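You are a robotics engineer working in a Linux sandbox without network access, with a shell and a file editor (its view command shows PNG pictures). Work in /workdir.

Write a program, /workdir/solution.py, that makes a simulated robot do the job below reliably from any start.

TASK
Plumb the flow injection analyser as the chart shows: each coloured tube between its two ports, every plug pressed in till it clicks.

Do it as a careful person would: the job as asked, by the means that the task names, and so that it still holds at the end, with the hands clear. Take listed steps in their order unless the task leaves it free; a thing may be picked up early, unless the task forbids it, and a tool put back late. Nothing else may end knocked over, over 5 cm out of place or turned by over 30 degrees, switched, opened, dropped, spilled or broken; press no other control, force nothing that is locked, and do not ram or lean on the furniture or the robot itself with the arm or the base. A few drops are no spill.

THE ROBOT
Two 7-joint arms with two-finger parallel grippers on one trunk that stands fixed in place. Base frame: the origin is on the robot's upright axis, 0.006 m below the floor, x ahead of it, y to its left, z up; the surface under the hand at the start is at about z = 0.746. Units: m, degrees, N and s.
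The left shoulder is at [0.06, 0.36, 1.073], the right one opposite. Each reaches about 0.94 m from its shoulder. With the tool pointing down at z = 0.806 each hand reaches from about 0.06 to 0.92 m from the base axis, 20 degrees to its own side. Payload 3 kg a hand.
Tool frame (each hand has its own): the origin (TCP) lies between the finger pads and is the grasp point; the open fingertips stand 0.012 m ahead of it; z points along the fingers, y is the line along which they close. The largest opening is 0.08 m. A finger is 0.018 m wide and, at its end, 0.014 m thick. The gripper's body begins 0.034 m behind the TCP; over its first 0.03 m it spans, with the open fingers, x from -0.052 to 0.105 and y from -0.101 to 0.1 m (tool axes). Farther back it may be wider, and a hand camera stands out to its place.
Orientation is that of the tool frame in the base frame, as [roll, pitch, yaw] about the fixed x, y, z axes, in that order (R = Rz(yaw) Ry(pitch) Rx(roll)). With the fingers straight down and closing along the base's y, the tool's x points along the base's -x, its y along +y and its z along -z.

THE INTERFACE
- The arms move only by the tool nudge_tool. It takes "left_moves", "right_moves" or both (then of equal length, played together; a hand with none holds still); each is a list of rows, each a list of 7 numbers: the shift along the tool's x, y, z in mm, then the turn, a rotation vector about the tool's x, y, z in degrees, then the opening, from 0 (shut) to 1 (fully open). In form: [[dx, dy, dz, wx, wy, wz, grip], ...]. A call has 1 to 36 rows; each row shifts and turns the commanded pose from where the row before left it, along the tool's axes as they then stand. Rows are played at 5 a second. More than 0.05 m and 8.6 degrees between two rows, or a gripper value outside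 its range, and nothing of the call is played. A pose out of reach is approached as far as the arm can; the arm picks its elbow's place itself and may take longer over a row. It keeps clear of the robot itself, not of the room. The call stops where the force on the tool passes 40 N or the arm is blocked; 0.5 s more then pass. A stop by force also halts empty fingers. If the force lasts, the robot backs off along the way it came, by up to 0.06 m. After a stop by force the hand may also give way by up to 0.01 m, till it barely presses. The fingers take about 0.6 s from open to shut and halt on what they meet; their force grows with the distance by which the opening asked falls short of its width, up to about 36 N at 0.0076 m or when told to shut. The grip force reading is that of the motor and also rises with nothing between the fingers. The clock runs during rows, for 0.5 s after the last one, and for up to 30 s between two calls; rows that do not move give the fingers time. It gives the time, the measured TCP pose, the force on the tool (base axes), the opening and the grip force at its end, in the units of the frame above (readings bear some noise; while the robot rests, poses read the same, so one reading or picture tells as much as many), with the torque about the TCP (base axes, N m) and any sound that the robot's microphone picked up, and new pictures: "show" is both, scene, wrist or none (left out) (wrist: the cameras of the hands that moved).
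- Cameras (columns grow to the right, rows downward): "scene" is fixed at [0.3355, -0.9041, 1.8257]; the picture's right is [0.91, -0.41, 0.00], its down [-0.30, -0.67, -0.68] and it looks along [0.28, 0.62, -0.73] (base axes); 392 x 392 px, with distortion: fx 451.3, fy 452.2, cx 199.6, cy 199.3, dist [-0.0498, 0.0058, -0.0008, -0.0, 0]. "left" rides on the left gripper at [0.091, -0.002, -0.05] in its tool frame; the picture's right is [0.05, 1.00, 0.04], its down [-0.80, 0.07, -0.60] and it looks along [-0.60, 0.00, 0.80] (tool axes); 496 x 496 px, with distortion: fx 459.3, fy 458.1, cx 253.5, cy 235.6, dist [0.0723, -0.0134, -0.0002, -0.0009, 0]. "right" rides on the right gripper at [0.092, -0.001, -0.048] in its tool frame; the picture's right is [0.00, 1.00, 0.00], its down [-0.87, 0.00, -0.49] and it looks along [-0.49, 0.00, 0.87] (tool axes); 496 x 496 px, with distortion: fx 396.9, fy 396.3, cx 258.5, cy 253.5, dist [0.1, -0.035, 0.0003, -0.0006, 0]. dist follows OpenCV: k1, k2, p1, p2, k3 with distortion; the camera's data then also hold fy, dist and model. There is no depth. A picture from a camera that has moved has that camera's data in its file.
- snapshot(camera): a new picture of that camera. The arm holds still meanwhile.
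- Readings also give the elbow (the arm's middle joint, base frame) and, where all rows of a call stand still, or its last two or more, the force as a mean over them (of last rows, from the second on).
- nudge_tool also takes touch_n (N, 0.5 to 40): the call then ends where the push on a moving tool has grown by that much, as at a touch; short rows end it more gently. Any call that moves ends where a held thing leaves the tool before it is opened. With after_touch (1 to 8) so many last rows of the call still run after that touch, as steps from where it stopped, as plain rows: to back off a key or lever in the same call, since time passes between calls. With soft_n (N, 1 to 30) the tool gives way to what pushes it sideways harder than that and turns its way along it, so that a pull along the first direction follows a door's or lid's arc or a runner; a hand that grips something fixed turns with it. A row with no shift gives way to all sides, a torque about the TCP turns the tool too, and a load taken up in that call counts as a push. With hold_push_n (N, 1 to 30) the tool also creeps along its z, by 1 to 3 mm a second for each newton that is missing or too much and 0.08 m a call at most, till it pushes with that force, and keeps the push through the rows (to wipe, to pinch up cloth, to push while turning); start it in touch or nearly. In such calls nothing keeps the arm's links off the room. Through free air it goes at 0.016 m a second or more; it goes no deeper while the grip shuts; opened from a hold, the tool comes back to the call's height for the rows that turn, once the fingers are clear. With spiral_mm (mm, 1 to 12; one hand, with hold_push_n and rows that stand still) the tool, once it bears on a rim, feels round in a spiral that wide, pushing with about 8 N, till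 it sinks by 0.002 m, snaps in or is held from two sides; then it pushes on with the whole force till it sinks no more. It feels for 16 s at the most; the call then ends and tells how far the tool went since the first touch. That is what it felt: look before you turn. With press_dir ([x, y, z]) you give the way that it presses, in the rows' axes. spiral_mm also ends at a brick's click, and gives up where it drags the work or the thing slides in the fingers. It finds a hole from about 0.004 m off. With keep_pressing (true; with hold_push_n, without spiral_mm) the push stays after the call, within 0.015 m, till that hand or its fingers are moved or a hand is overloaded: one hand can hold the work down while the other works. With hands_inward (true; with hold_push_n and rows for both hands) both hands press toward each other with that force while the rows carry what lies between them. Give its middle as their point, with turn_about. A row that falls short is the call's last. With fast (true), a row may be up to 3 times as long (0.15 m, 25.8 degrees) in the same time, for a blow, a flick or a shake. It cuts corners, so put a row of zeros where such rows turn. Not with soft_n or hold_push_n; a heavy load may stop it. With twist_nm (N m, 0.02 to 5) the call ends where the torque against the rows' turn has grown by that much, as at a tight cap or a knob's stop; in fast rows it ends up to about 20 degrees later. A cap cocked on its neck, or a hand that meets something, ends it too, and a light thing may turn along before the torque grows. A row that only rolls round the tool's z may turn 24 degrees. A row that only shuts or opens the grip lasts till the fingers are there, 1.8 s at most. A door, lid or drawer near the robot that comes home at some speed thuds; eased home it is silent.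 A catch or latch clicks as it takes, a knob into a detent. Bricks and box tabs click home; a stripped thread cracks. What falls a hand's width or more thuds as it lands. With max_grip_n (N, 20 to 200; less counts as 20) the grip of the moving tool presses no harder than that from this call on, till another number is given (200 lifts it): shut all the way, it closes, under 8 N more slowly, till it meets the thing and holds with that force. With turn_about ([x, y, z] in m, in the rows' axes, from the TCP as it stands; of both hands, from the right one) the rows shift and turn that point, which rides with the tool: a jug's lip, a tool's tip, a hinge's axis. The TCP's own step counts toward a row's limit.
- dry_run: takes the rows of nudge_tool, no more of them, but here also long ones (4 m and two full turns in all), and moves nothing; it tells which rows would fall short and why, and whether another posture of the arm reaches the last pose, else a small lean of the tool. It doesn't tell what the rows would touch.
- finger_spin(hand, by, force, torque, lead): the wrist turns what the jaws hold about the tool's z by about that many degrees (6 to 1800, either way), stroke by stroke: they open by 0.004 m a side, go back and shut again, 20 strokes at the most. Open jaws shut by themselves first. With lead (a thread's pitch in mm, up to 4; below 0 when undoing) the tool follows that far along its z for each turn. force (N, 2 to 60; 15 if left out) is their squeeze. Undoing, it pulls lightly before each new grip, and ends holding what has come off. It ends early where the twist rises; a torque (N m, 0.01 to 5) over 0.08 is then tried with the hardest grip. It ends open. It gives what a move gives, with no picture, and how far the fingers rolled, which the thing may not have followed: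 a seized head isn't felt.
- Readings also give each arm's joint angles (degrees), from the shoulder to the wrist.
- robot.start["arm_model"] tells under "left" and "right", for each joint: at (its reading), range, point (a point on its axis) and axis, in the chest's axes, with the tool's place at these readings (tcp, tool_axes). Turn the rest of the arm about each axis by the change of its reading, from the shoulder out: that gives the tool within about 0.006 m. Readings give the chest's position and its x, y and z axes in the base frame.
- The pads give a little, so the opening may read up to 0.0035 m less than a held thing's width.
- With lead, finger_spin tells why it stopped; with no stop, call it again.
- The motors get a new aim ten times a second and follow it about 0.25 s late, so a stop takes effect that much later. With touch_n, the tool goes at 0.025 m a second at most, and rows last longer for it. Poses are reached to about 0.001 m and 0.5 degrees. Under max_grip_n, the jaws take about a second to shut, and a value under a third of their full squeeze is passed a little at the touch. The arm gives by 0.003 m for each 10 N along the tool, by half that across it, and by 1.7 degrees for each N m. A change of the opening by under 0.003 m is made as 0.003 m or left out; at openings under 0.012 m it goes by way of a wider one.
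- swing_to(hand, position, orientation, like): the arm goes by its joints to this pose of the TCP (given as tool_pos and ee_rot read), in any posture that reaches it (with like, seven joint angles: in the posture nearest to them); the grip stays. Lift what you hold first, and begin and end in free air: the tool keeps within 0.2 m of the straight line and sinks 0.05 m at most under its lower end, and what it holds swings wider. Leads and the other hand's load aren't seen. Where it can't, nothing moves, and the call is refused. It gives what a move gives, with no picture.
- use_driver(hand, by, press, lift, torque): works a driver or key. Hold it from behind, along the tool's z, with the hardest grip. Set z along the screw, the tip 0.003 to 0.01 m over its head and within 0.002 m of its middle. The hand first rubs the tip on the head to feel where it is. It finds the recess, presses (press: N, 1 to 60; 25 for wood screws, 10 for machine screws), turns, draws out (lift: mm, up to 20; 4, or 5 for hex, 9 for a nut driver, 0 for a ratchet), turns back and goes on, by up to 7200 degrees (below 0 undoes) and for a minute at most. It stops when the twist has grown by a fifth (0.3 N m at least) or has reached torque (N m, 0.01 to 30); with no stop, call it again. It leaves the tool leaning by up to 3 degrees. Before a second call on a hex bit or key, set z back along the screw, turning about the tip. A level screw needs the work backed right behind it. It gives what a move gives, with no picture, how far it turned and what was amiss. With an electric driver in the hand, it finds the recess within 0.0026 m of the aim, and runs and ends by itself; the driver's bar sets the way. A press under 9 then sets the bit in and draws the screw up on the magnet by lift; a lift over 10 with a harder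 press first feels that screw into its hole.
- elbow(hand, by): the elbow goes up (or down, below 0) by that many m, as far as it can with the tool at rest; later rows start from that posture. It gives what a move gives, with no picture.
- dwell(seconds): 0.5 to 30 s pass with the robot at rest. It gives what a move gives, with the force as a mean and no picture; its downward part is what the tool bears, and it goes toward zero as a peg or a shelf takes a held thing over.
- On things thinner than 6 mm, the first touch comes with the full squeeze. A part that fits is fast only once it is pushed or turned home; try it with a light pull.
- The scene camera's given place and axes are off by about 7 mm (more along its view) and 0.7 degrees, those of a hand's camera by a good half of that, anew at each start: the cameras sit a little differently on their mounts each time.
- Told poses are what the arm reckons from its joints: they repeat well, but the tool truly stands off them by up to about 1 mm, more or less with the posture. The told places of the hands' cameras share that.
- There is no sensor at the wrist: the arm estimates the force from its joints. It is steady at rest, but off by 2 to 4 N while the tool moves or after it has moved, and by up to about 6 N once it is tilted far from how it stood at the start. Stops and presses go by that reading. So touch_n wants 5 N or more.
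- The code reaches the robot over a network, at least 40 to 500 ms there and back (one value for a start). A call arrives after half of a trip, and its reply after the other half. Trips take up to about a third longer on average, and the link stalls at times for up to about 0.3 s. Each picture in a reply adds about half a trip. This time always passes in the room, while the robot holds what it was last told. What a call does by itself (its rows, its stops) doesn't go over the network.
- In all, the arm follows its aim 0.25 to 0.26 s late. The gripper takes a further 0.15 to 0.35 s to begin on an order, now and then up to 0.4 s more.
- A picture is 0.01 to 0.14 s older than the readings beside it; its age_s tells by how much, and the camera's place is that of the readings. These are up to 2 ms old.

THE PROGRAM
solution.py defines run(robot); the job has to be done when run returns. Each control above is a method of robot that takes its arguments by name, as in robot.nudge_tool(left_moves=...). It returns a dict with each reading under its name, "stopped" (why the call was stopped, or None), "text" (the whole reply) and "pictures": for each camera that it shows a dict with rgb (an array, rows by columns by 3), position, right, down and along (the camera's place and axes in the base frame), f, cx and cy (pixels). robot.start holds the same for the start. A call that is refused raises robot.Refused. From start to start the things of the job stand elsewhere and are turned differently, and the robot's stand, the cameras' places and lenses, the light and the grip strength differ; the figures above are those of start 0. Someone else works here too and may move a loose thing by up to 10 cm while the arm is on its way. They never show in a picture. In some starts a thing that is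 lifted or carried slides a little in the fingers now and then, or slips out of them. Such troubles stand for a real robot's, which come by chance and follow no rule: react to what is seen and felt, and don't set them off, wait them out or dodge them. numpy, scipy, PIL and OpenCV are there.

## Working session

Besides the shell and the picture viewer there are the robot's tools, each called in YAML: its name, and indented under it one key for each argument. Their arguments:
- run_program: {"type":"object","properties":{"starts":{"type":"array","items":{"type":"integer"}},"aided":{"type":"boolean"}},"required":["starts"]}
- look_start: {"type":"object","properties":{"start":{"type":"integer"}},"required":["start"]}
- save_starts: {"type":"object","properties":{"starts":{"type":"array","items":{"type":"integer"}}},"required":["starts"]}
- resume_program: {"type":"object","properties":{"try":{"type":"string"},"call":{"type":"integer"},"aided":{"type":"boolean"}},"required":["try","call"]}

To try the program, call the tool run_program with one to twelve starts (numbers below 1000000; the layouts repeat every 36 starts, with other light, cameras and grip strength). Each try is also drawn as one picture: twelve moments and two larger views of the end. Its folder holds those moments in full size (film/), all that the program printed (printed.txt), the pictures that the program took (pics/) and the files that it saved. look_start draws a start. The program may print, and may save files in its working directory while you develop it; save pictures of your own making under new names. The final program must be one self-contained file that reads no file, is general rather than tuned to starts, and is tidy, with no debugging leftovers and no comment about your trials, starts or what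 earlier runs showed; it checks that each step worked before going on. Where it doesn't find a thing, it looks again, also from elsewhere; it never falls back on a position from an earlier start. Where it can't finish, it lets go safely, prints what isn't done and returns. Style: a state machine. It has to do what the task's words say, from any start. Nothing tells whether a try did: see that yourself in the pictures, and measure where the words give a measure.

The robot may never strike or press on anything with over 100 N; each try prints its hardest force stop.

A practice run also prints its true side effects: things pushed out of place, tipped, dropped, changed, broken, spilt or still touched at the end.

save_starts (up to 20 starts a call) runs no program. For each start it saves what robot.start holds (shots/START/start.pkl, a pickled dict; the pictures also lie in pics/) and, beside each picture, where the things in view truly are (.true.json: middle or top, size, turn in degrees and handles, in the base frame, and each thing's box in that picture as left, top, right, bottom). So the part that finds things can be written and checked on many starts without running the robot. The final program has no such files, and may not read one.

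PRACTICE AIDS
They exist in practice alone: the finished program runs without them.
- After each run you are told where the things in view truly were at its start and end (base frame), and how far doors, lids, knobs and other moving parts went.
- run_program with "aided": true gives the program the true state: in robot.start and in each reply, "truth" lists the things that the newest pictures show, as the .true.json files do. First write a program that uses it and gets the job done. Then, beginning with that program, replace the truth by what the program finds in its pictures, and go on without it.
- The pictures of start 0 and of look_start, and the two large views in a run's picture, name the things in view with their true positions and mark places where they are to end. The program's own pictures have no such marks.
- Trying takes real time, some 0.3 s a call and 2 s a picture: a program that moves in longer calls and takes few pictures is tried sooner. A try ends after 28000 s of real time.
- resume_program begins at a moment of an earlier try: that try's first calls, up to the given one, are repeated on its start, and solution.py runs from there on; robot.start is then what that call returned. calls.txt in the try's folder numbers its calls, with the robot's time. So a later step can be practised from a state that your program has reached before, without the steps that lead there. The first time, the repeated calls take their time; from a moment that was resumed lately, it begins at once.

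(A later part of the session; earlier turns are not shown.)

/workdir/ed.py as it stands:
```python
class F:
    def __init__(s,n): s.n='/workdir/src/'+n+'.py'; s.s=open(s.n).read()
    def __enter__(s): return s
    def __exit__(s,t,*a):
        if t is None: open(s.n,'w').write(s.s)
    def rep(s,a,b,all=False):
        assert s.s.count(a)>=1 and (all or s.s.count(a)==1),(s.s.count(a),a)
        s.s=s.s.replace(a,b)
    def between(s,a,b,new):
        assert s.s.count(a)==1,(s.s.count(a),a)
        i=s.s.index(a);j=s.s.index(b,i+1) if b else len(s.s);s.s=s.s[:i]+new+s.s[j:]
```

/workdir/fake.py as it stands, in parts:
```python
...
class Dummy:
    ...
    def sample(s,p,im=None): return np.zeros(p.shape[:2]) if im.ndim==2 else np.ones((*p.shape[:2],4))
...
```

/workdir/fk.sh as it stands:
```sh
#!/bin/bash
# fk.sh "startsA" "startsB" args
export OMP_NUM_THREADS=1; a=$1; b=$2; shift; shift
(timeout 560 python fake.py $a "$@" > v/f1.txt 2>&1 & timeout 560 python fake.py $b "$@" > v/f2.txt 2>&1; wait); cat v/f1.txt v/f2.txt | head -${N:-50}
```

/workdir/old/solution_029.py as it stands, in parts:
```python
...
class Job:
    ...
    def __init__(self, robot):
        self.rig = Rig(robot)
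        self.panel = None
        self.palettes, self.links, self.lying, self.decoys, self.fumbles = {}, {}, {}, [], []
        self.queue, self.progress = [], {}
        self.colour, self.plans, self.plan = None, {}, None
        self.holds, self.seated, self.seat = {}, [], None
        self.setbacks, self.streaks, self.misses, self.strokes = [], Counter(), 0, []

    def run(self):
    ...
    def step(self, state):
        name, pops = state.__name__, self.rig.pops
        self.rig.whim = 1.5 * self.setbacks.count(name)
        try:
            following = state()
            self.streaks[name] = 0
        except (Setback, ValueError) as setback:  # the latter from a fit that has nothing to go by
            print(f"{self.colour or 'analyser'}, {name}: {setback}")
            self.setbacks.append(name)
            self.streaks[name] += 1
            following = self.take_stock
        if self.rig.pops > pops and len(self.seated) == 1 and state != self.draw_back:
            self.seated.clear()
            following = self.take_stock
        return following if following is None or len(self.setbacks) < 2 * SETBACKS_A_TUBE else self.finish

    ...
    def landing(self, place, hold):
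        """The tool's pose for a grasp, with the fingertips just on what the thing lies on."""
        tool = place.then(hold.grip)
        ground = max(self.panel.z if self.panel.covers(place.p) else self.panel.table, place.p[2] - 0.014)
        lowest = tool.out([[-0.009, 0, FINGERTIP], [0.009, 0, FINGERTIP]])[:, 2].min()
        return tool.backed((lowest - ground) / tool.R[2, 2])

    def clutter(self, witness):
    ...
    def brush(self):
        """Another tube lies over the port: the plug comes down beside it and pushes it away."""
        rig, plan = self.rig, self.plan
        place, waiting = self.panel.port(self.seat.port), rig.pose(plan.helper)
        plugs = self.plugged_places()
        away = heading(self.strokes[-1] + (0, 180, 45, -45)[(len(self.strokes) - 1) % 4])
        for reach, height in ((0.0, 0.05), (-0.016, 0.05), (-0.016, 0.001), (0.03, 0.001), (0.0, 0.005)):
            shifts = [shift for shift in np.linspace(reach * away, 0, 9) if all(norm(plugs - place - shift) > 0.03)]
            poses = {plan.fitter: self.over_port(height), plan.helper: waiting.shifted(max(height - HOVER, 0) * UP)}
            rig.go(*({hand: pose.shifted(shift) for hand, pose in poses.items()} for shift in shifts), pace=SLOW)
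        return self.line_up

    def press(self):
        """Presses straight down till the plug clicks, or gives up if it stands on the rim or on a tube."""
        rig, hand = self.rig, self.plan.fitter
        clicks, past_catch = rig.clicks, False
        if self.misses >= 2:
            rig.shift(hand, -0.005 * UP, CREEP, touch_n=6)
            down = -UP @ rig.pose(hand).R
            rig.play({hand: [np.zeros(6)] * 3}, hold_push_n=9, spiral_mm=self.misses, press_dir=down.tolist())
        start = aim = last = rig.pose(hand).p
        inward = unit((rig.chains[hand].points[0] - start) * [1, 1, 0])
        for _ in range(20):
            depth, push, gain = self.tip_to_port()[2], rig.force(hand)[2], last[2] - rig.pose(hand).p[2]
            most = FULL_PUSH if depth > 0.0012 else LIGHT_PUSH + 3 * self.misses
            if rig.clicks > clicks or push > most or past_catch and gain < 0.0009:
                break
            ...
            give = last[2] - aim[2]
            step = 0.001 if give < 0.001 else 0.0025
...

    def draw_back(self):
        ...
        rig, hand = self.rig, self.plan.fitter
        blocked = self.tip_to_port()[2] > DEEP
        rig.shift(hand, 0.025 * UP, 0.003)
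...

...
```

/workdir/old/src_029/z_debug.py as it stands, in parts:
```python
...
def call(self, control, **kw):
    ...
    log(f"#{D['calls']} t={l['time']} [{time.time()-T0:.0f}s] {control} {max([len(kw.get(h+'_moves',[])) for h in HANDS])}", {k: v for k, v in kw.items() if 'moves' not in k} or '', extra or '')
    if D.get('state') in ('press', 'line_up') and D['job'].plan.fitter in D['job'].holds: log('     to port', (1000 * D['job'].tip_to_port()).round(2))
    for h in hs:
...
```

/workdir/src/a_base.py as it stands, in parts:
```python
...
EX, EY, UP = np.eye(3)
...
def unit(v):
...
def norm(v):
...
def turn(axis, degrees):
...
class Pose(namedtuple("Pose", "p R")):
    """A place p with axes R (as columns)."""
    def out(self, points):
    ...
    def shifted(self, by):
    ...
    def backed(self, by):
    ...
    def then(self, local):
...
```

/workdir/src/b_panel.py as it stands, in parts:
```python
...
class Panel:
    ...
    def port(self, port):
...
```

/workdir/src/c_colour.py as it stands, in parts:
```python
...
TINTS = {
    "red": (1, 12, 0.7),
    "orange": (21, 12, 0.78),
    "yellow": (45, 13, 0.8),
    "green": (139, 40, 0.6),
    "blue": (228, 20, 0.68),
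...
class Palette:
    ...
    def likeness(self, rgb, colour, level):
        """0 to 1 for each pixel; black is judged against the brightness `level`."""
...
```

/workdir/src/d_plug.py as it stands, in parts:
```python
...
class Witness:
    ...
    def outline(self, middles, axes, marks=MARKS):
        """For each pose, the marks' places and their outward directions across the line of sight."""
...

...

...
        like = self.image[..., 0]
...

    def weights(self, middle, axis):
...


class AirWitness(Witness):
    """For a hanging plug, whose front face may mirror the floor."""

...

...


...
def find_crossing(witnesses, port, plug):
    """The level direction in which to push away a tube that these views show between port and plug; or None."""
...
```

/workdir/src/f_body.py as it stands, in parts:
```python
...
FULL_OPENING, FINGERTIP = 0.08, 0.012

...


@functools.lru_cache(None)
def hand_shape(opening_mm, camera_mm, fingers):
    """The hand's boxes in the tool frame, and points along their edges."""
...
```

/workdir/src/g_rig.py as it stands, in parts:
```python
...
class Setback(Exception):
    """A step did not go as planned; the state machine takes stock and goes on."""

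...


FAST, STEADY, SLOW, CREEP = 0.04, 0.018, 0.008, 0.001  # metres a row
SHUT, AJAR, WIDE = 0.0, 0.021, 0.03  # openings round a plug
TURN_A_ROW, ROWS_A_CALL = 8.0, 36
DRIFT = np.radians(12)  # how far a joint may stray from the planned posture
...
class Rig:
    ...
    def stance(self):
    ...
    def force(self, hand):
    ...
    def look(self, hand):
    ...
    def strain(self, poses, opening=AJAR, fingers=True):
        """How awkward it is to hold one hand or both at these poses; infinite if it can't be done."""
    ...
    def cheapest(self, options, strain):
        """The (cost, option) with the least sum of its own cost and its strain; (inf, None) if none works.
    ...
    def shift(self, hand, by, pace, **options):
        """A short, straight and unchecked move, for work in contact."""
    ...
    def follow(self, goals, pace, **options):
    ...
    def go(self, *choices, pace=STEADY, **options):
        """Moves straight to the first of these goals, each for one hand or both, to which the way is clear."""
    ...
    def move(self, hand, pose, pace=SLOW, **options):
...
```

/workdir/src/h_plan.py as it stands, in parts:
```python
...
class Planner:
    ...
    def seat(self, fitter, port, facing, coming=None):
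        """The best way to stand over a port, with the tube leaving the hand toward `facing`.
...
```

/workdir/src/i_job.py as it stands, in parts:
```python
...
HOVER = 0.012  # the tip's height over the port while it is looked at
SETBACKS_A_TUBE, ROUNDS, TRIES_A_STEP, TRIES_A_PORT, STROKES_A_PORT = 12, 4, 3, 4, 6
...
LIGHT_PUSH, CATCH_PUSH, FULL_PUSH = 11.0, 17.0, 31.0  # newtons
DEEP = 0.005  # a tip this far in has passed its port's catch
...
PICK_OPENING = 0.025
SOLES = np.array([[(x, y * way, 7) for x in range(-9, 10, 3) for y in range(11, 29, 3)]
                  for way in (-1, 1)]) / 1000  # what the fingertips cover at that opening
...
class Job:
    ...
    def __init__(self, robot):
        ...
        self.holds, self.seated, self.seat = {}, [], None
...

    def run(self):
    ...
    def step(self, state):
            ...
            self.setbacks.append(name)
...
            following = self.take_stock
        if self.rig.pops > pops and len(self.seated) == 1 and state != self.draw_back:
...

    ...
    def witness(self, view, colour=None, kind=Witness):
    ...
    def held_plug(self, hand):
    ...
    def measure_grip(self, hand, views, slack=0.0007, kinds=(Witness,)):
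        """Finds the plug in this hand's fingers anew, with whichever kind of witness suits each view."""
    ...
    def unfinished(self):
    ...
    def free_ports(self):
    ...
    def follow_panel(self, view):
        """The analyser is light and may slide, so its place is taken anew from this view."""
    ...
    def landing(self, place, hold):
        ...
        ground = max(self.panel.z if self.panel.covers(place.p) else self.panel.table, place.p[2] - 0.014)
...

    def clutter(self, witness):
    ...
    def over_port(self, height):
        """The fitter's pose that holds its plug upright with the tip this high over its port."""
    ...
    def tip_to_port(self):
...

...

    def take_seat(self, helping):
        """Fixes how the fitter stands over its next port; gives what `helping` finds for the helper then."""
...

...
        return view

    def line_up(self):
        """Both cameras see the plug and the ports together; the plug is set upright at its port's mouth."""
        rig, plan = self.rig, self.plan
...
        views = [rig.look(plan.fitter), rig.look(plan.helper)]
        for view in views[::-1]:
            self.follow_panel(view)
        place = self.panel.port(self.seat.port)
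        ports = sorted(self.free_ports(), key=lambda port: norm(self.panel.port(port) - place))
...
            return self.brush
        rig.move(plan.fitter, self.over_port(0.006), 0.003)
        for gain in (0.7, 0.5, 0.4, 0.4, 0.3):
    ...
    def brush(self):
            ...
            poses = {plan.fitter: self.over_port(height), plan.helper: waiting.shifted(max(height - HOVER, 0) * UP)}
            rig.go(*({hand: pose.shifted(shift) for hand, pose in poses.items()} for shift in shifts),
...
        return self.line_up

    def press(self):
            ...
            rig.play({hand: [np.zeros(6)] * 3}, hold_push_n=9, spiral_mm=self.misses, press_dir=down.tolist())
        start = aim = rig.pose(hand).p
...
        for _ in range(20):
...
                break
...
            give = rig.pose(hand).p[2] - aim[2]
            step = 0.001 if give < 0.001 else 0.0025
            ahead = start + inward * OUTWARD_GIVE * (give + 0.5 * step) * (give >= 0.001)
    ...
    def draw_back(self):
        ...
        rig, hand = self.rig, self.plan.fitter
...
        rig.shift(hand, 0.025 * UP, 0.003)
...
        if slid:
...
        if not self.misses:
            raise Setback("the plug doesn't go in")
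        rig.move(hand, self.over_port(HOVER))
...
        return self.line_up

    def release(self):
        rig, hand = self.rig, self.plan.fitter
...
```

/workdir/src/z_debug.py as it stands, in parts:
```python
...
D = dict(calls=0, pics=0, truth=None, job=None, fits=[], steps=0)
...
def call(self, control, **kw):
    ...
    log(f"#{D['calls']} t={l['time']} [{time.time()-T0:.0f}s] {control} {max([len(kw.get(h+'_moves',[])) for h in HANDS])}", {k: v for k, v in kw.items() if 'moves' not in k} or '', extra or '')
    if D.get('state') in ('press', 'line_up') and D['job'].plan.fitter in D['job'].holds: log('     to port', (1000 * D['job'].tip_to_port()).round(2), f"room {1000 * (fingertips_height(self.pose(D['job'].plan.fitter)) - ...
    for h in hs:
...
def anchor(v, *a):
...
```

```bash
cd /workdir && diff -r src old/src_029 && cat > e1.py <<'E'
from ed import F
with F('d_plug') as f:
    f.rep('''class AirWitness(Witness):''','''class PortWitness(Witness):
    """For a plug over its port; where a tube of one of the `others` colours crosses its outline, it says nothing."""

    def __init__(self, view, palette, colour, scale, others):
        super().__init__(view, palette, colour, scale)
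        like = self.image[..., 0]
        likest = np.max([like, *(palette.likeness(self.rgb, other, 1.0) for other in others)], axis=0)
        self.veil = ndimage.maximum_filter(likest - like, 5)

    def weights(self, middle, axis):
        places = self.outline(middle[None], axis[None])[0]
        return super().weights(middle, axis) * (self.view.sample(places, self.veil)[0] < 0.4)


class AirWitness(Witness):''')
with F('g_rig') as f:
    f.rep('''

FAST, STEADY, SLOW''','''

class BadGrip(Setback):
    """A setback that only a fresh grip can mend."""


FAST, STEADY, SLOW''')
with F('i_job') as f:
    f.rep('''PICK_OPENING = 0.025
''','''FINGER_ROOM = 0.004  # how near to the panel the fingertips may come while they press
PICK_OPENING = 0.025
''')
    f.rep('''        self.setbacks, self.streaks, self.misses, self.strokes = [], Counter(), 0, []
''','''        self.setbacks, self.streaks = [], Counter()
        self.misses, self.strokes, self.blocked = 0, [], False
''')
    f.rep('''            self.streaks[name] += 1
''','''            self.streaks[name] += TRIES_A_STEP if isinstance(setback, BadGrip) else 1
''')
    f.rep('''    def take_seat(self, helping):''','''    def fingers_near_panel(self):
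        return fingertips_height(self.rig.pose(self.plan.fitter)) < self.panel.z + FINGER_ROOM

    def take_seat(self, helping):''')
    f.rep('''        lowest = tool.out([[-0.009, 0, FINGERTIP], [0.009, 0, FINGERTIP]])[:, 2].min()
        return tool.backed((lowest - ground) / tool.R[2, 2])
''','''        return tool.backed((fingertips_height(tool) - ground) / tool.R[2, 2])
''')
    f.between('''    def line_up(self):''','''        rig.move(plan.fitter, self.over_port(0.006), 0.003)''','''    def peek(self):
        """A view of the port from a little beside the helper's place, past what may hide it from there."""
        rig, helper = self.rig, self.plan.helper
        place, poses = self.panel.port(self.seat.port), rig.stance().poses
        options = [(-abs(swing) / 5 - 50 * lift,
                    Pose(place + lift * UP, turn(UP, swing)).then(poses[helper].shifted(-place)))
                   for swing in (-10, 10, -5, 5, 0) for lift in (0.015, 0.0)]
        pose = rig.cheapest(options, lambda pose: rig.strain({**poses, helper: pose}))[1] or poses[helper]
        rig.go({helper: pose}, {helper: poses[helper]}, pace=SLOW)
        view = rig.look(helper)
        rig.follow({helper: poses[helper]}, SLOW)
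        return view

    def line_up(self):
        """Both cameras see the plug and the ports together; the plug is set upright at its port's mouth."""
        rig, plan = self.rig, self.plan
        aside = self.peek()
        views = [rig.look(plan.fitter), rig.look(plan.helper)]
        for view in views[::-1]:
            self.follow_panel(view)
        place = self.panel.port(self.seat.port)
        ports = sorted(self.free_ports(), key=lambda port: norm(self.panel.port(port) - place))
        anchored = [anchor(view, self.panel, ports) for view in (*views, aside)]
        others = sorted(set(TINTS) - set(self.unfinished()))
        self.measure_grip(plan.fitter, [*views, aside], 0.0003 if all(anchored) else 0.0007,
                          [functools.partial(PortWitness, others=others)])
        aways = [find_crossing([self.witness(view, colour) for view in views], place, self.held_plug(plan.fitter))
                 for colour in others]
        aways = [away for away in aways if away is not None] + [90.0 * self.misses] * self.blocked
        self.blocked = False
        if aways and len(self.strokes) < STROKES_A_PORT:
            self.strokes.append(aways[0])
            return self.brush
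''')
    f.rep('''            rig.go(*({hand: pose.shifted(shift) for hand, pose in poses.items()} for shift in shifts), pace=SLOW)
''','''            rig.go(*({hand: pose.shifted(shift) for hand, pose in poses.items()} for shift in shifts),
                   pace=SLOW, touch_n=12)
''')
    f.between('''        start = aim = last = rig.pose(hand).p''','''            step = 0.001 if give < 0.001''','''        start = aim = rig.pose(hand).p
        inward, depths = unit((rig.chains[hand].points[0] - start) * [1, 1, 0]), [self.tip_to_port()[2]] * 2
        for _ in range(20):
            depth, push = self.tip_to_port()[2], rig.force(hand)[2]
            gain, sinking = depth - depths[-1], depth > max(0.0012, depths[-2] + 0.00025)
            most = FULL_PUSH if sinking else LIGHT_PUSH + 1.5 * self.misses
            if rig.clicks > clicks or push > most or past_catch and gain < 0.0009 or self.fingers_near_panel():
                break
            depths.append(depth)
            past_catch = push > CATCH_PUSH and depth > DEEP and gain > 0.0014
            give = rig.pose(hand).p[2] - aim[2]
''')
    f.between('''        blocked = self.tip_to_port()[2] > DEEP''','''    def release(self):''','''        slid, deep = self.fingers_near_panel(), self.tip_to_port()[2] > DEEP
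        rig.shift(hand, 0.025 * UP, 0.003)
        self.misses = 0 if slid else (self.misses + 1) % TRIES_A_PORT
        if slid:
            raise BadGrip("the plug has slid up in the fingers")
        if not self.misses:
            raise Setback("the plug doesn't go in")
        rig.move(hand, self.over_port(HOVER))
        self.blocked = bool(deep)
        return self.line_up

''')
with F('f_body') as f:
    f.rep('''@functools.lru_cache(None)
def hand_shape''','''def fingertips_height(tool):
    return tool.out([[-0.009, 0, FINGERTIP], [0.009, 0, FINGERTIP]])[:, 2].min()


@functools.lru_cache(None)
def hand_shape''')
with F('z_debug') as f:
    f.rep("(1000 * D['job'].tip_to_port()).round(2))","(1000 * D['job'].tip_to_port()).round(2), f\"room {1000 * (fingertips_height(self.pose(D['job'].plan.fitter)) - D['job'].panel.z):.1f}\")")
E
PYTHONPATH=. python e1.py && python build.py && cat fs.sh off.py | head -80
```

```text
2308 lines
./fk.sh "$@" > /dev/null; for f in v/f1.txt v/f2.txt; do python - $f <<'P'
import sys,re
s=None
for l in open(sys.argv[1]):
    if 'sim' in l: s=l.split()[0]; d=re.findall(r"'dev': (\d+)",l); (int(d[0])>15 or 'badswing' in l) and print(l.strip())
    elif 'Error' in l or 'File' in l: print(l.rstrip())
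    else:
        for m in re.finditer(r'(\S+ +\S+ +\S+ +)?![^!]*!',l):
            if 'has turned' not in m.group(0): print(s,l.split()[0],m.group(0)[:140])
P
done | head -${N:-40}
import glob,pickle,time,re,os,sys
MODS=sorted(f for f in glob.glob('/workdir/src/[a-y]_*.py'))
for _f in MODS: exec(compile(open(_f).read(),_f,'exec'))
from PIL import Image
np.set_printoptions(precision=4,suppress=True,linewidth=200)
S7=[0,1,2,3,5,6,7,9,15,16,20,22]
def L(f): return pickle.load(open(f,'rb'))
def load7(s):
    pv,fx,tz=L(f'v/cal{s}.pkl')
    fs=sorted(glob.glob(f'runs/007_start{s}/*.pkl'))
    V=[View(L(f),h,fx[h]) for f in fs for h in [f.split('_')[-1][:-4]] if h in fx]
    return V,Panel(pv),tz
def save(im,f='v/a.png'): Image.fromarray(np.clip(im,0,255).astype(np.uint8)).save(f)
def rect(v,pose,xr,yr,res,grid=0.02):
    g=pose.out(level_grid(xr,yr,0,res)); im=np.ascontiguousarray(v.sample(g)*v.shows(g)[...,None]).astype(np.uint8)
    if grid:
        ov=im.copy()
        for t in np.arange(np.ceil(yr[0]/grid)*grid,yr[1],grid):
            u=int(round((t-yr[0])/res)); cv2.line(ov,(u,0),(u,9999),(0,255,255),1); cv2.putText(im,f'{t*1000:.0f}',(u,10),0,0.35,(255,0,0))
        for t in np.arange(np.ceil(xr[0]/grid)*grid,xr[1],grid):
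            u=int(round((t-xr[0])/res)); cv2.line(ov,(0,u),(9999,u),(0,255,255),1); cv2.putText(im,f'{t*1000:.0f}',(0,u),0,0.35,(255,0,0))
        im=cv2.addWeighted(im,.8,ov,.2,0)
    return im
def tile(ims,cols):
    ims=[np.dstack([i]*3) if i.ndim==2 else i for i in ims]
    ims=ims+[ims[0]*0]*(-len(ims)%cols)
    return np.vstack([np.hstack(ims[i:i+cols]) for i in range(0,len(ims),cols)])
def tool_of(st,h): return Pose(np.array(st[h+'_tool_pos']),Rotation.from_euler('xyz',st[h+'_ee_rot'],degrees=True).as_matrix())

def draw(w,plug,size=360,half=None,others=(),dots=True):
    v=w.view; c=v.project(plug.p+plug.R[:,2]*.004); half=half or max(12,0.026*v.focal[0]/norm(plug.p-v.eye.p))
    k=size/2/half; M=np.array([[k,0,size/2-k*c[0]],[0,k,size/2-k*c[1]]])
    im=cv2.warpAffine(v.rgb,M,(size,size),flags=cv2.INTER_CUBIC)
    if not dots: return im
    for q,col in [(o,(255,255,0)) for o in others]+[(plug,None)]:
        P=w.outline(q.p[None],q.R[None,:,2])[0][0]; wt=w.weights(q.p,q.R[:,2])
        for u,x in zip(v.project(P)*k+M[:,2],wt): cv2.circle(im,tuple(np.clip(u,-999,999).round().astype(int).tolist()),1 if col else 2,col or ((0,255,0) if x else (255,0,255)),-1)
    return im
def label(im,t):
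    for i,l in enumerate(t.split('\n')):
        cv2.putText(im,l,(3,12+13*i),0,0.42,(0,0,0),3);cv2.putText(im,l,(3,12+13*i),0,0.42,(255,255,255),1)
    return im
class _U(pickle.Unpickler):
    def persistent_load(self,n): return None if n=='_robot' else globals()[n]
def U(f): return _U(open(f,'rb')).load()
def state_of(run): return U(sorted(glob.glob(run+'/s[0-9]*.pkl'))[-1])[0]
def witnesses(run,rec,st):
    ws=[]
    for n,eye in rec['views']:
        v=U(f'{run}/v{n:04d}.pkl'); v.eye=eye; ws.append((AirWitness if rec['kind'] in('hang','swung') else Witness)(v,st['palettes'][v.hand],rec['colour'],st['panel'].scale))
    return ws
def moves(run):
    f=open(run+'/moves.pkl','rb');out=[]
    while True:
        try: out.append(_U(f).load())
        except EOFError: return out
if os.environ.get('ONE'):
    def relocate(ws,g):
        r=fit_plug(ws[:1],g,SWUNG,4);return r._replace(plug=sharpen(ws[:1],r.plug,0))
```

```bash
cd /workdir && cat > e2.py <<'E'
from ed import F
with F('i_job') as f:
    f.rep('''            gain, sinking = depth - depths[-1], depth > max(0.0012, depths[-2] + 0.00025)
            most = FULL_PUSH if sinking else LIGHT_PUSH + 1.5 * self.misses
''','''            gain, sinking = depth - depths[-1], depth > max(0.0012 - 0.001 * self.misses, depths[-2] + 0.00025)
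            most = FULL_PUSH if sinking else LIGHT_PUSH + self.misses
''')
E
PYTHONPATH=. python e2.py && python build.py && sed -n '/def peek/,/def release/p' src/i_job.py && timeout 500 ./fs.sh "0" "3"; tail -n 3 v/f1.txt | cut -c1-400; python build.py
```

```text
2308 lines
    def peek(self):
        """A view of the port from a little beside the helper's place, past what may hide it from there."""
        rig, helper = self.rig, self.plan.helper
        place, poses = self.panel.port(self.seat.port), rig.stance().poses
        options = [(-abs(swing) / 5 - 50 * lift,
                    Pose(place + lift * UP, turn(UP, swing)).then(poses[helper].shifted(-place)))
                   for swing in (-10, 10, -5, 5, 0) for lift in (0.015, 0.0)]
        pose = rig.cheapest(options, lambda pose: rig.strain({**poses, helper: pose}))[1] or poses[helper]
        rig.go({helper: pose}, {helper: poses[helper]}, pace=SLOW)
        view = rig.look(helper)
        rig.follow({helper: poses[helper]}, SLOW)
        return view

    def line_up(self):
        """Both cameras see the plug and the ports together; the plug is set upright at its port's mouth."""
        rig, plan = self.rig, self.plan
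        aside = self.peek()
        views = [rig.look(plan.fitter), rig.look(plan.helper)]
        for view in views[::-1]:
            self.follow_panel(view)
        place = self.panel.port(self.seat.port)
        ports = sorted(self.free_ports(), key=lambda port: norm(self.panel.port(port) - place))
        anchored = [anchor(view, self.panel, ports) for view in (*views, aside)]
        others = sorted(set(TINTS) - set(self.unfinished()))
        self.measure_grip(plan.fitter, [*views, aside], 0.0003 if all(anchored) else 0.0007,
                          [functools.partial(PortWitness, others=others)])
        aways = [find_crossing([self.witness(view, colour) for view in views], place, self.held_plug(plan.fitter))
                 for colour in others]
        aways = [away for away in aways if away is not None] + [90.0 * self.misses] * self.blocked
        self.blocked = False
        if aways and len(self.strokes) < STROKES_A_PORT:
            self.strokes.append(aways[0])
            return self.brush
        rig.move(plan.fitter, self.over_port(0.006), 0.003)
        for gain in (0.7, 0.5, 0.4, 0.4, 0.3):
            rig.shift(plan.fitter, self.tip_to_port() * [gain, gain, 0] - CREEP * UP, SLOW)
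        return self.press

    def brush(self):
        """Another tube lies over the port: the plug comes down beside it and pushes it away."""
        rig, plan = self.rig, self.plan
        place, waiting = self.panel.port(self.seat.port), rig.pose(plan.helper)
        plugs = self.plugged_places()
        away = heading(self.strokes[-1] + (0, 180, 45, -45)[(len(self.strokes) - 1) % 4])
        for reach, height in ((0.0, 0.05), (-0.016, 0.05), (-0.016, 0.001), (0.03, 0.001), (0.0, 0.005)):
            shifts = [shift for shift in np.linspace(reach * away, 0, 9) if all(norm(plugs - place - shift) > 0.03)]
            poses = {plan.fitter: self.over_port(height), plan.helper: waiting.shifted(max(height - HOVER, 0) * UP)}
            rig.go(*({hand: pose.shifted(shift) for hand, pose in poses.items()} for shift in shifts),
                   pace=SLOW, touch_n=12)
        return self.line_up

    def press(self):
        """Presses straight down till the plug clicks, or gives up if it stands on the rim or on a tube."""
        rig, hand = self.rig, self.plan.fitter
        clicks, past_catch = rig.clicks, False
        if self.misses >= 2:
            rig.shift(hand, -0.005 * UP, CREEP, touch_n=6)
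            down = -UP @ rig.pose(hand).R
            rig.play({hand: [np.zeros(6)] * 3}, hold_push_n=9, spiral_mm=self.misses, press_dir=down.tolist())
        start = aim = rig.pose(hand).p
        inward, depths = unit((rig.chains[hand].points[0] - start) * [1, 1, 0]), [self.tip_to_port()[2]] * 2
        for _ in range(20):
            depth, push = self.tip_to_port()[2], rig.force(hand)[2]
            gain, sinking = depth - depths[-1], depth > max(0.0012 - 0.001 * self.misses, depths[-2] + 0.00025)
            most = FULL_PUSH if sinking else LIGHT_PUSH + self.misses
            if rig.clicks > clicks or push > most or past_catch and gain < 0.0009 or self.fingers_near_panel():
                break
            depths.append(depth)
            past_catch = push > CATCH_PUSH and depth > DEEP and gain > 0.0014
            give = rig.pose(hand).p[2] - aim[2]
            step = 0.001 if give < 0.001 else 0.0025
            ahead = start + inward * OUTWARD_GIVE * (give + 0.5 * step) * (give >= 0.001)
            ahead[2] = aim[2] - step
            aim = rig.pose(hand).p if rig.shift(hand, ahead - aim, 0.0013) else ahead
        rig.shift(hand, np.append(start[:2], rig.pose(hand).p[2]) - aim, 0.003)
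        return self.release if rig.clicks > clicks else self.draw_back

    def draw_back(self):
        """No click came: the plug is lifted off for another try. If it was well in, a tube lies under it."""
        rig, hand = self.rig, self.plan.fitter
        slid, deep = self.fingers_near_panel(), self.tip_to_port()[2] > DEEP
        rig.shift(hand, 0.025 * UP, 0.003)
        self.misses = 0 if slid else (self.misses + 1) % TRIES_A_PORT
        if slid:
            raise BadGrip("the plug has slid up in the fingers")
        if not self.misses:
            raise Setback("the plug doesn't go in")
        rig.move(hand, self.over_port(HOVER))
        self.blocked = bool(deep)
        return self.line_up

    def release(self):
0 [  0.67  -0.04   0.79 -19.2 ] sim 1362 cpu 16 {'call': 658, 'pic': 159, 'dev': 5, 'swing': 39}
2308 lines
```

run_program:
  starts: [490,44,60,67,47,22]
  aided: true

```text
start 490: the program ran to its end; ended at 1511 s after 938 calls; force stops 0; side effects: none; picture: runs/034_start490/film.png
truly, at the start (base frame, m): blue tube middle [0.801, -0.319, 0.735]; blue luer plug middle [0.845, -0.261, 0.739], turned -56.0 degrees; blue luer plug middle [0.871, -0.301, 0.739], turned -56.0 degrees; yellow tube middle [0.682, -0.293, 0.735]; yellow luer plug middle [0.736, -0.244, 0.739], turned -68.0 degrees; yellow luer plug middle [0.754, -0.289, 0.739], turned -68.0 degrees; red tube middle [0.854, 0.296, 0.735]; red luer plug middle [0.926, 0.292, 0.739], turned -113.0 degrees; red luer plug middle [0.907, 0.248, 0.739], turned -113.0 degrees; green tube middle [0.571, 0.219, 0.735]; green luer plug middle [0.623, 0.269, 0.739], turned -66.0 degrees; green luer plug middle [0.643, 0.226, 0.739], turned -66.0 degrees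; orange tube middle [0.751, -0.442, 0.735]; orange luer plug middle [0.805, -0.394, 0.739], turned -68.0 degrees; orange luer plug middle [0.823, -0.439, 0.739], turned -68.0 degrees; purple tube middle [0.856, 0.41, 0.735]
truly, at the end (base frame, m): blue tube middle [0.822, 0.073, 0.821]; blue luer plug middle [0.794, 0.117, 0.786], turned 136.0 degrees; blue luer plug middle [0.798, 0.05, 0.786], turned 46.0 degrees; yellow tube middle [0.783, 0.08, 0.821]; yellow luer plug middle [0.75, 0.046, 0.786], turned 150.0 degrees; yellow luer plug middle [0.745, 0.114, 0.787], turned 40.0 degrees; red tube middle [0.738, 0.048, 0.825]; red luer plug middle [0.697, 0.111, 0.787], turned -47.0 degrees; red luer plug middle [0.754, -0.021, 0.787], turned 128.0 degrees; green tube middle [0.754, 0.018, 0.833]; green luer plug middle [0.702, 0.043, 0.786], turned 144.0 degrees; green luer plug middle [0.803, -0.018, 0.786], turned -115.0 degrees; orange tube middle [0.75, -0.053, 0.838]; orange luer plug middle [0.807, -0.086, 0.786], turned 176.0 degrees; orange luer plug middle [0.706, -0.025, 0.786], turned 175.0 degrees; purple tube middle [0.778, -0.111, 0.805]
all tubes are plumbed (0 setbacks)

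start 44: the program ran to its end; ended at 1594 s after 923 calls; force stops 0; side effects: none; picture: runs/034_start44/film.png
truly, at the start (base frame, m): blue tube middle [0.76, -0.332, 0.75]; blue luer plug middle [0.8, -0.272, 0.753], turned -53.0 degrees; blue luer plug middle [0.829, -0.31, 0.753], turned -53.0 degrees; yellow tube middle [0.608, -0.252, 0.75]; yellow luer plug middle [0.678, -0.239, 0.753], turned -100.0 degrees; yellow luer plug middle [0.67, -0.287, 0.753], turned -100.0 degrees; red tube middle [0.744, 0.261, 0.75]; red luer plug middle [0.789, 0.317, 0.753], turned -59.0 degrees; red luer plug middle [0.814, 0.275, 0.753], turned -59.0 degrees; green tube middle [0.467, 0.181, 0.75]; green luer plug middle [0.531, 0.214, 0.753], turned -83.0 degrees; green luer plug middle [0.537, 0.166, 0.753], turned -83.0 degrees; orange tube middle [0.544, -0.344, 0.75]; orange luer plug middle [0.597, -0.297, 0.753], turned -69.0 degrees; orange luer plug middle [0.615, -0.342, 0.753], turned -69.0 degrees; purple tube middle [0.609, 0.447, 0.75]
truly, at the end (base frame, m): blue tube middle [0.784, 0.107, 0.832]; blue luer plug middle [0.76, 0.138, 0.799], turned 15.0 degrees; blue luer plug middle [0.759, 0.073, 0.8], turned -57.0 degrees; yellow tube middle [0.747, 0.102, 0.839]; yellow luer plug middle [0.713, 0.074, 0.799], turned 152.0 degrees; yellow luer plug middle [0.714, 0.139, 0.798], turned 36.0 degrees; red tube middle [0.716, 0.082, 0.832]; red luer plug middle [0.712, 0.009, 0.799], turned 149.0 degrees; red luer plug middle [0.668, 0.139, 0.799], turned 22.0 degrees; green tube middle [0.718, 0.052, 0.84]; green luer plug middle [0.667, 0.074, 0.799], turned 143.0 degrees; green luer plug middle [0.758, 0.008,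 0.799], turned -144.0 degrees; orange tube middle [0.703, -0.037, 0.827]; orange luer plug middle [0.757, -0.057, 0.799], turned 62.0 degrees; orange luer plug middle [0.665, 0.01, 0.799], turned -142.0 degrees; purple tube middle [0.75, -0.066, 0.846]
all tubes are plumbed (1 setbacks)

start 60: the program ran to its end; ended at 1561 s after 935 calls; force stops 0; side effects: none; picture: runs/034_start60/film.png
truly, at the start (base frame, m): blue tube middle [0.692, -0.394, 0.746]; blue luer plug middle [0.736, -0.336, 0.75], turned -57.0 degrees; blue luer plug middle [0.763, -0.376, 0.75], turned -57.0 degrees; yellow tube middle [0.526, -0.349, 0.748]; yellow luer plug middle [0.571, -0.293, 0.75], turned -59.0 degrees; yellow luer plug middle [0.597, -0.333, 0.75], turned -59.0 degrees; red tube middle [0.634, 0.206, 0.746]; red luer plug middle [0.702, 0.23, 0.75], turned -90.0 degrees; red luer plug middle [0.702, 0.182, 0.75], turned -90.0 degrees; green tube middle [0.433, 0.201, 0.746]; green luer plug middle [0.5, 0.229, 0.75], turned -87.0 degrees; green luer plug middle [0.503, 0.181, 0.75], turned -87.0 degrees; orange tube middle [0.557, -0.392, 0.746]; orange luer plug middle [0.627, -0.41, 0.75], turned -124.0 degrees; orange luer plug middle [0.6, -0.45, 0.75], turned -124.0 degrees; purple tube middle [0.68, 0.317, 0.746]
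truly, at the end (base frame, m): blue tube middle [0.741, 0.03, 0.829]; blue luer plug middle [0.701, 0.004, 0.798], turned 143.0 degrees; blue luer plug middle [0.719, 0.071, 0.799], turned -93.0 degrees; yellow tube middle [0.668, 0.074, 0.838]; yellow luer plug middle [0.671, 0.084, 0.799], turned 140.0 degrees; yellow luer plug middle [0.654, 0.017, 0.798], turned 69.0 degrees; red tube middle [0.655, 0.025, 0.829]; red luer plug middle [0.636, -0.05, 0.799], turned 148.0 degrees; red luer plug middle [0.624, 0.096, 0.799], turned 10.0 degrees; green tube middle [0.666, 0.002, 0.842]; green luer plug middle [0.606, 0.03, 0.799], turned -71.0 degrees; green luer plug middle [0.683, -0.063, 0.8], turned 147.0 degrees; orange tube middle [0.608, -0.104, 0.848]; orange luer plug middle [0.588, -0.037, 0.799], turned 51.0 degrees; orange luer plug middle [0.665, -0.13, 0.799], turned 26.0 degrees; purple tube middle [0.653, -0.137, 0.845]
all tubes are plumbed (2 setbacks)

start 67: the program ran to its end; ended at 1473 s after 941 calls; force stops 0; side effects: none; picture: runs/034_start67/film.png
truly, at the start (base frame, m): blue tube middle [0.652, -0.197, 0.739]; blue luer plug middle [0.711, -0.155, 0.743], turned -74.0 degrees; blue luer plug middle [0.724, -0.201, 0.743], turned -74.0 degrees; yellow tube middle [0.54, -0.086, 0.739]; yellow luer plug middle [0.612, -0.089, 0.743], turned -112.0 degrees; yellow luer plug middle [0.594, -0.134, 0.743], turned -112.0 degrees; red tube middle [0.849, 0.411, 0.739]; red luer plug middle [0.921, 0.405, 0.743], turned -114.0 degrees; red luer plug middle [0.902, 0.361, 0.743], turned -114.0 degrees; green tube middle [0.608, 0.443, 0.739]; green luer plug middle [0.68, 0.453, 0.743], turned -101.0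 degrees; green luer plug middle [0.67, 0.406, 0.743], turned -101.0 degrees; orange tube middle [0.441, -0.187, 0.739]; orange luer plug middle [0.513, -0.192, 0.743], turned -114.0 degrees; orange luer plug middle [0.493, -0.236, 0.743], turned -114.0 degrees; purple tube middle [0.717, 0.55, 0.739]
truly, at the end (base frame, m): blue tube middle [0.732, 0.175, 0.836]; blue luer plug middle [0.745, 0.225, 0.791], turned 33.0 degrees; blue luer plug middle [0.69, 0.183, 0.791], turned -152.0 degrees; yellow tube middle [0.717, 0.223, 0.825]; yellow luer plug middle [0.66, 0.223, 0.791], turned 123.0 degrees; yellow luer plug middle [0.715, 0.265, 0.791], turned 49.0 degrees; red tube middle [0.657, 0.232, 0.833]; red luer plug middle [0.686, 0.304, 0.792], turned 13.0 degrees; red luer plug middle [0.606, 0.182, 0.792], turned -159.0 degrees; green tube middle [0.661, 0.205, 0.824]; green luer plug middle [0.635, 0.142, 0.791], turned -140.0 degrees; green luer plug middle [0.63, 0.262, 0.791], turned 67.0 degrees; orange tube middle [0.605, 0.158, 0.827]; orange luer plug middle [0.58, 0.1, 0.791], turned -180.0 degrees; orange luer plug middle [0.575, 0.22, 0.791], turned 30.0 degrees; purple tube middle [0.538, 0.117, 0.841]
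all tubes are plumbed (2 setbacks)

start 47: the program ran to its end; ended at 1693 s after 998 calls; force stops 0; side effects: none; picture: runs/034_start47/film.png
truly, at the start (base frame, m): blue tube middle [0.683, -0.412, 0.752]; blue luer plug middle [0.747, -0.381, 0.756], turned -84.0 degrees; blue luer plug middle [0.752, -0.429, 0.756], turned -84.0 degrees; yellow tube middle [0.503, -0.307, 0.752]; yellow luer plug middle [0.572, -0.288, 0.756], turned -94.0 degrees; yellow luer plug middle [0.568, -0.336, 0.756], turned -94.0 degrees; red tube middle [0.743, 0.096, 0.752]; red luer plug middle [0.803, 0.134, 0.756], turned -77.0 degrees; red luer plug middle [0.814, 0.088, 0.756], turned -77.0 degrees; green tube middle [0.546, 0.173, 0.752]; green luer plug middle [0.615, 0.191, 0.756], turned -95.0 degrees; green luer plug middle [0.611, 0.143, 0.756], turned -95.0 degrees; orange tube middle [0.66, -0.494, 0.752]; orange luer plug middle [0.727, -0.469, 0.756], turned -89.0 degrees; orange luer plug middle [0.728, -0.517, 0.756], turned -89.0 degrees; purple tube middle [0.815, 0.141, 0.752]
truly, at the end (base frame, m): blue tube middle [0.654, -0.028, 0.839]; blue luer plug middle [0.624, 0.025, 0.801], turned 84.0 degrees; blue luer plug middle [0.658, -0.029, 0.802], turned 51.0 degrees; yellow tube middle [0.586, -0.057, 0.82]; yellow luer plug middle [0.584, 0.001, 0.802], turned 39.0 degrees; yellow luer plug middle [0.619, -0.054, 0.801], turned 32.0 degrees; red tube middle [0.578, -0.084, 0.843]; red luer plug middle [0.653, -0.109, 0.801], turned -2.0 degrees; red luer plug middle [0.545, -0.024, 0.802], turned 140.0 degrees; green tube middle [0.647, -0.057, 0.845]; green luer plug middle [0.692, -0.085, 0.801], turned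 150.0 degrees; green luer plug middle [0.58, -0.079, 0.802], turned 77.0 degrees; orange tube middle [0.666, -0.109, 0.842]; orange luer plug middle [0.614, -0.134, 0.801], turned 22.0 degrees; orange luer plug middle [0.727, -0.139, 0.801], turned 176.0 degrees; purple tube middle [0.746, -0.162, 0.831]
all tubes are plumbed (1 setbacks)

start 22: the program ran to its end; ended at 1786 s after 978 calls; force stops 0; side effects: none; picture: runs/034_start22/film.png
truly, at the start (base frame, m): blue tube middle [0.801, -0.319, 0.735]; blue luer plug middle [0.845, -0.261, 0.739], turned -56.0 degrees; blue luer plug middle [0.871, -0.301, 0.739], turned -56.0 degrees; yellow tube middle [0.682, -0.293, 0.735]; yellow luer plug middle [0.736, -0.244, 0.739], turned -68.0 degrees; yellow luer plug middle [0.754, -0.289, 0.739], turned -68.0 degrees; red tube middle [0.854, 0.296, 0.735]; red luer plug middle [0.926, 0.292, 0.739], turned -113.0 degrees; red luer plug middle [0.907, 0.248, 0.739], turned -113.0 degrees; green tube middle [0.571, 0.219, 0.735]; green luer plug middle [0.623, 0.269, 0.739], turned -66.0 degrees; green luer plug middle [0.643, 0.226, 0.739], turned -66.0 degrees; orange tube middle [0.751, -0.442, 0.735]; orange luer plug middle [0.805, -0.394, 0.739], turned -68.0 degrees; orange luer plug middle [0.823, -0.439, 0.739], turned -68.0 degrees; purple tube middle [0.856, 0.41, 0.735]
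truly, at the end (base frame, m): blue tube middle [0.822, 0.076, 0.823]; blue luer plug middle [0.794, 0.117, 0.786], turned 153.0 degrees; blue luer plug middle [0.798, 0.05, 0.786], turned 54.0 degrees; yellow tube middle [0.783, 0.076, 0.822]; yellow luer plug middle [0.75, 0.046, 0.787], turned 138.0 degrees; yellow luer plug middle [0.745, 0.114, 0.786], turned 40.0 degrees; red tube middle [0.738, 0.048, 0.828]; red luer plug middle [0.697, 0.111, 0.787], turned -58.0 degrees; red luer plug middle [0.754, -0.021, 0.786], turned 131.0 degrees; green tube middle [0.754, 0.016, 0.835]; green luer plug middle [0.701, 0.043, 0.786], turned 145.0 degrees; green luer plug middle [0.803, -0.018, 0.786], turned -113.0 degrees; orange tube middle [0.755, -0.06, 0.821]; orange luer plug middle [0.807, -0.086, 0.786], turned 161.0 degrees; orange luer plug middle [0.706, -0.025, 0.786], turned 176.0 degrees; purple tube middle [0.782, -0.11, 0.806]
all tubes are plumbed (1 setbacks)
```

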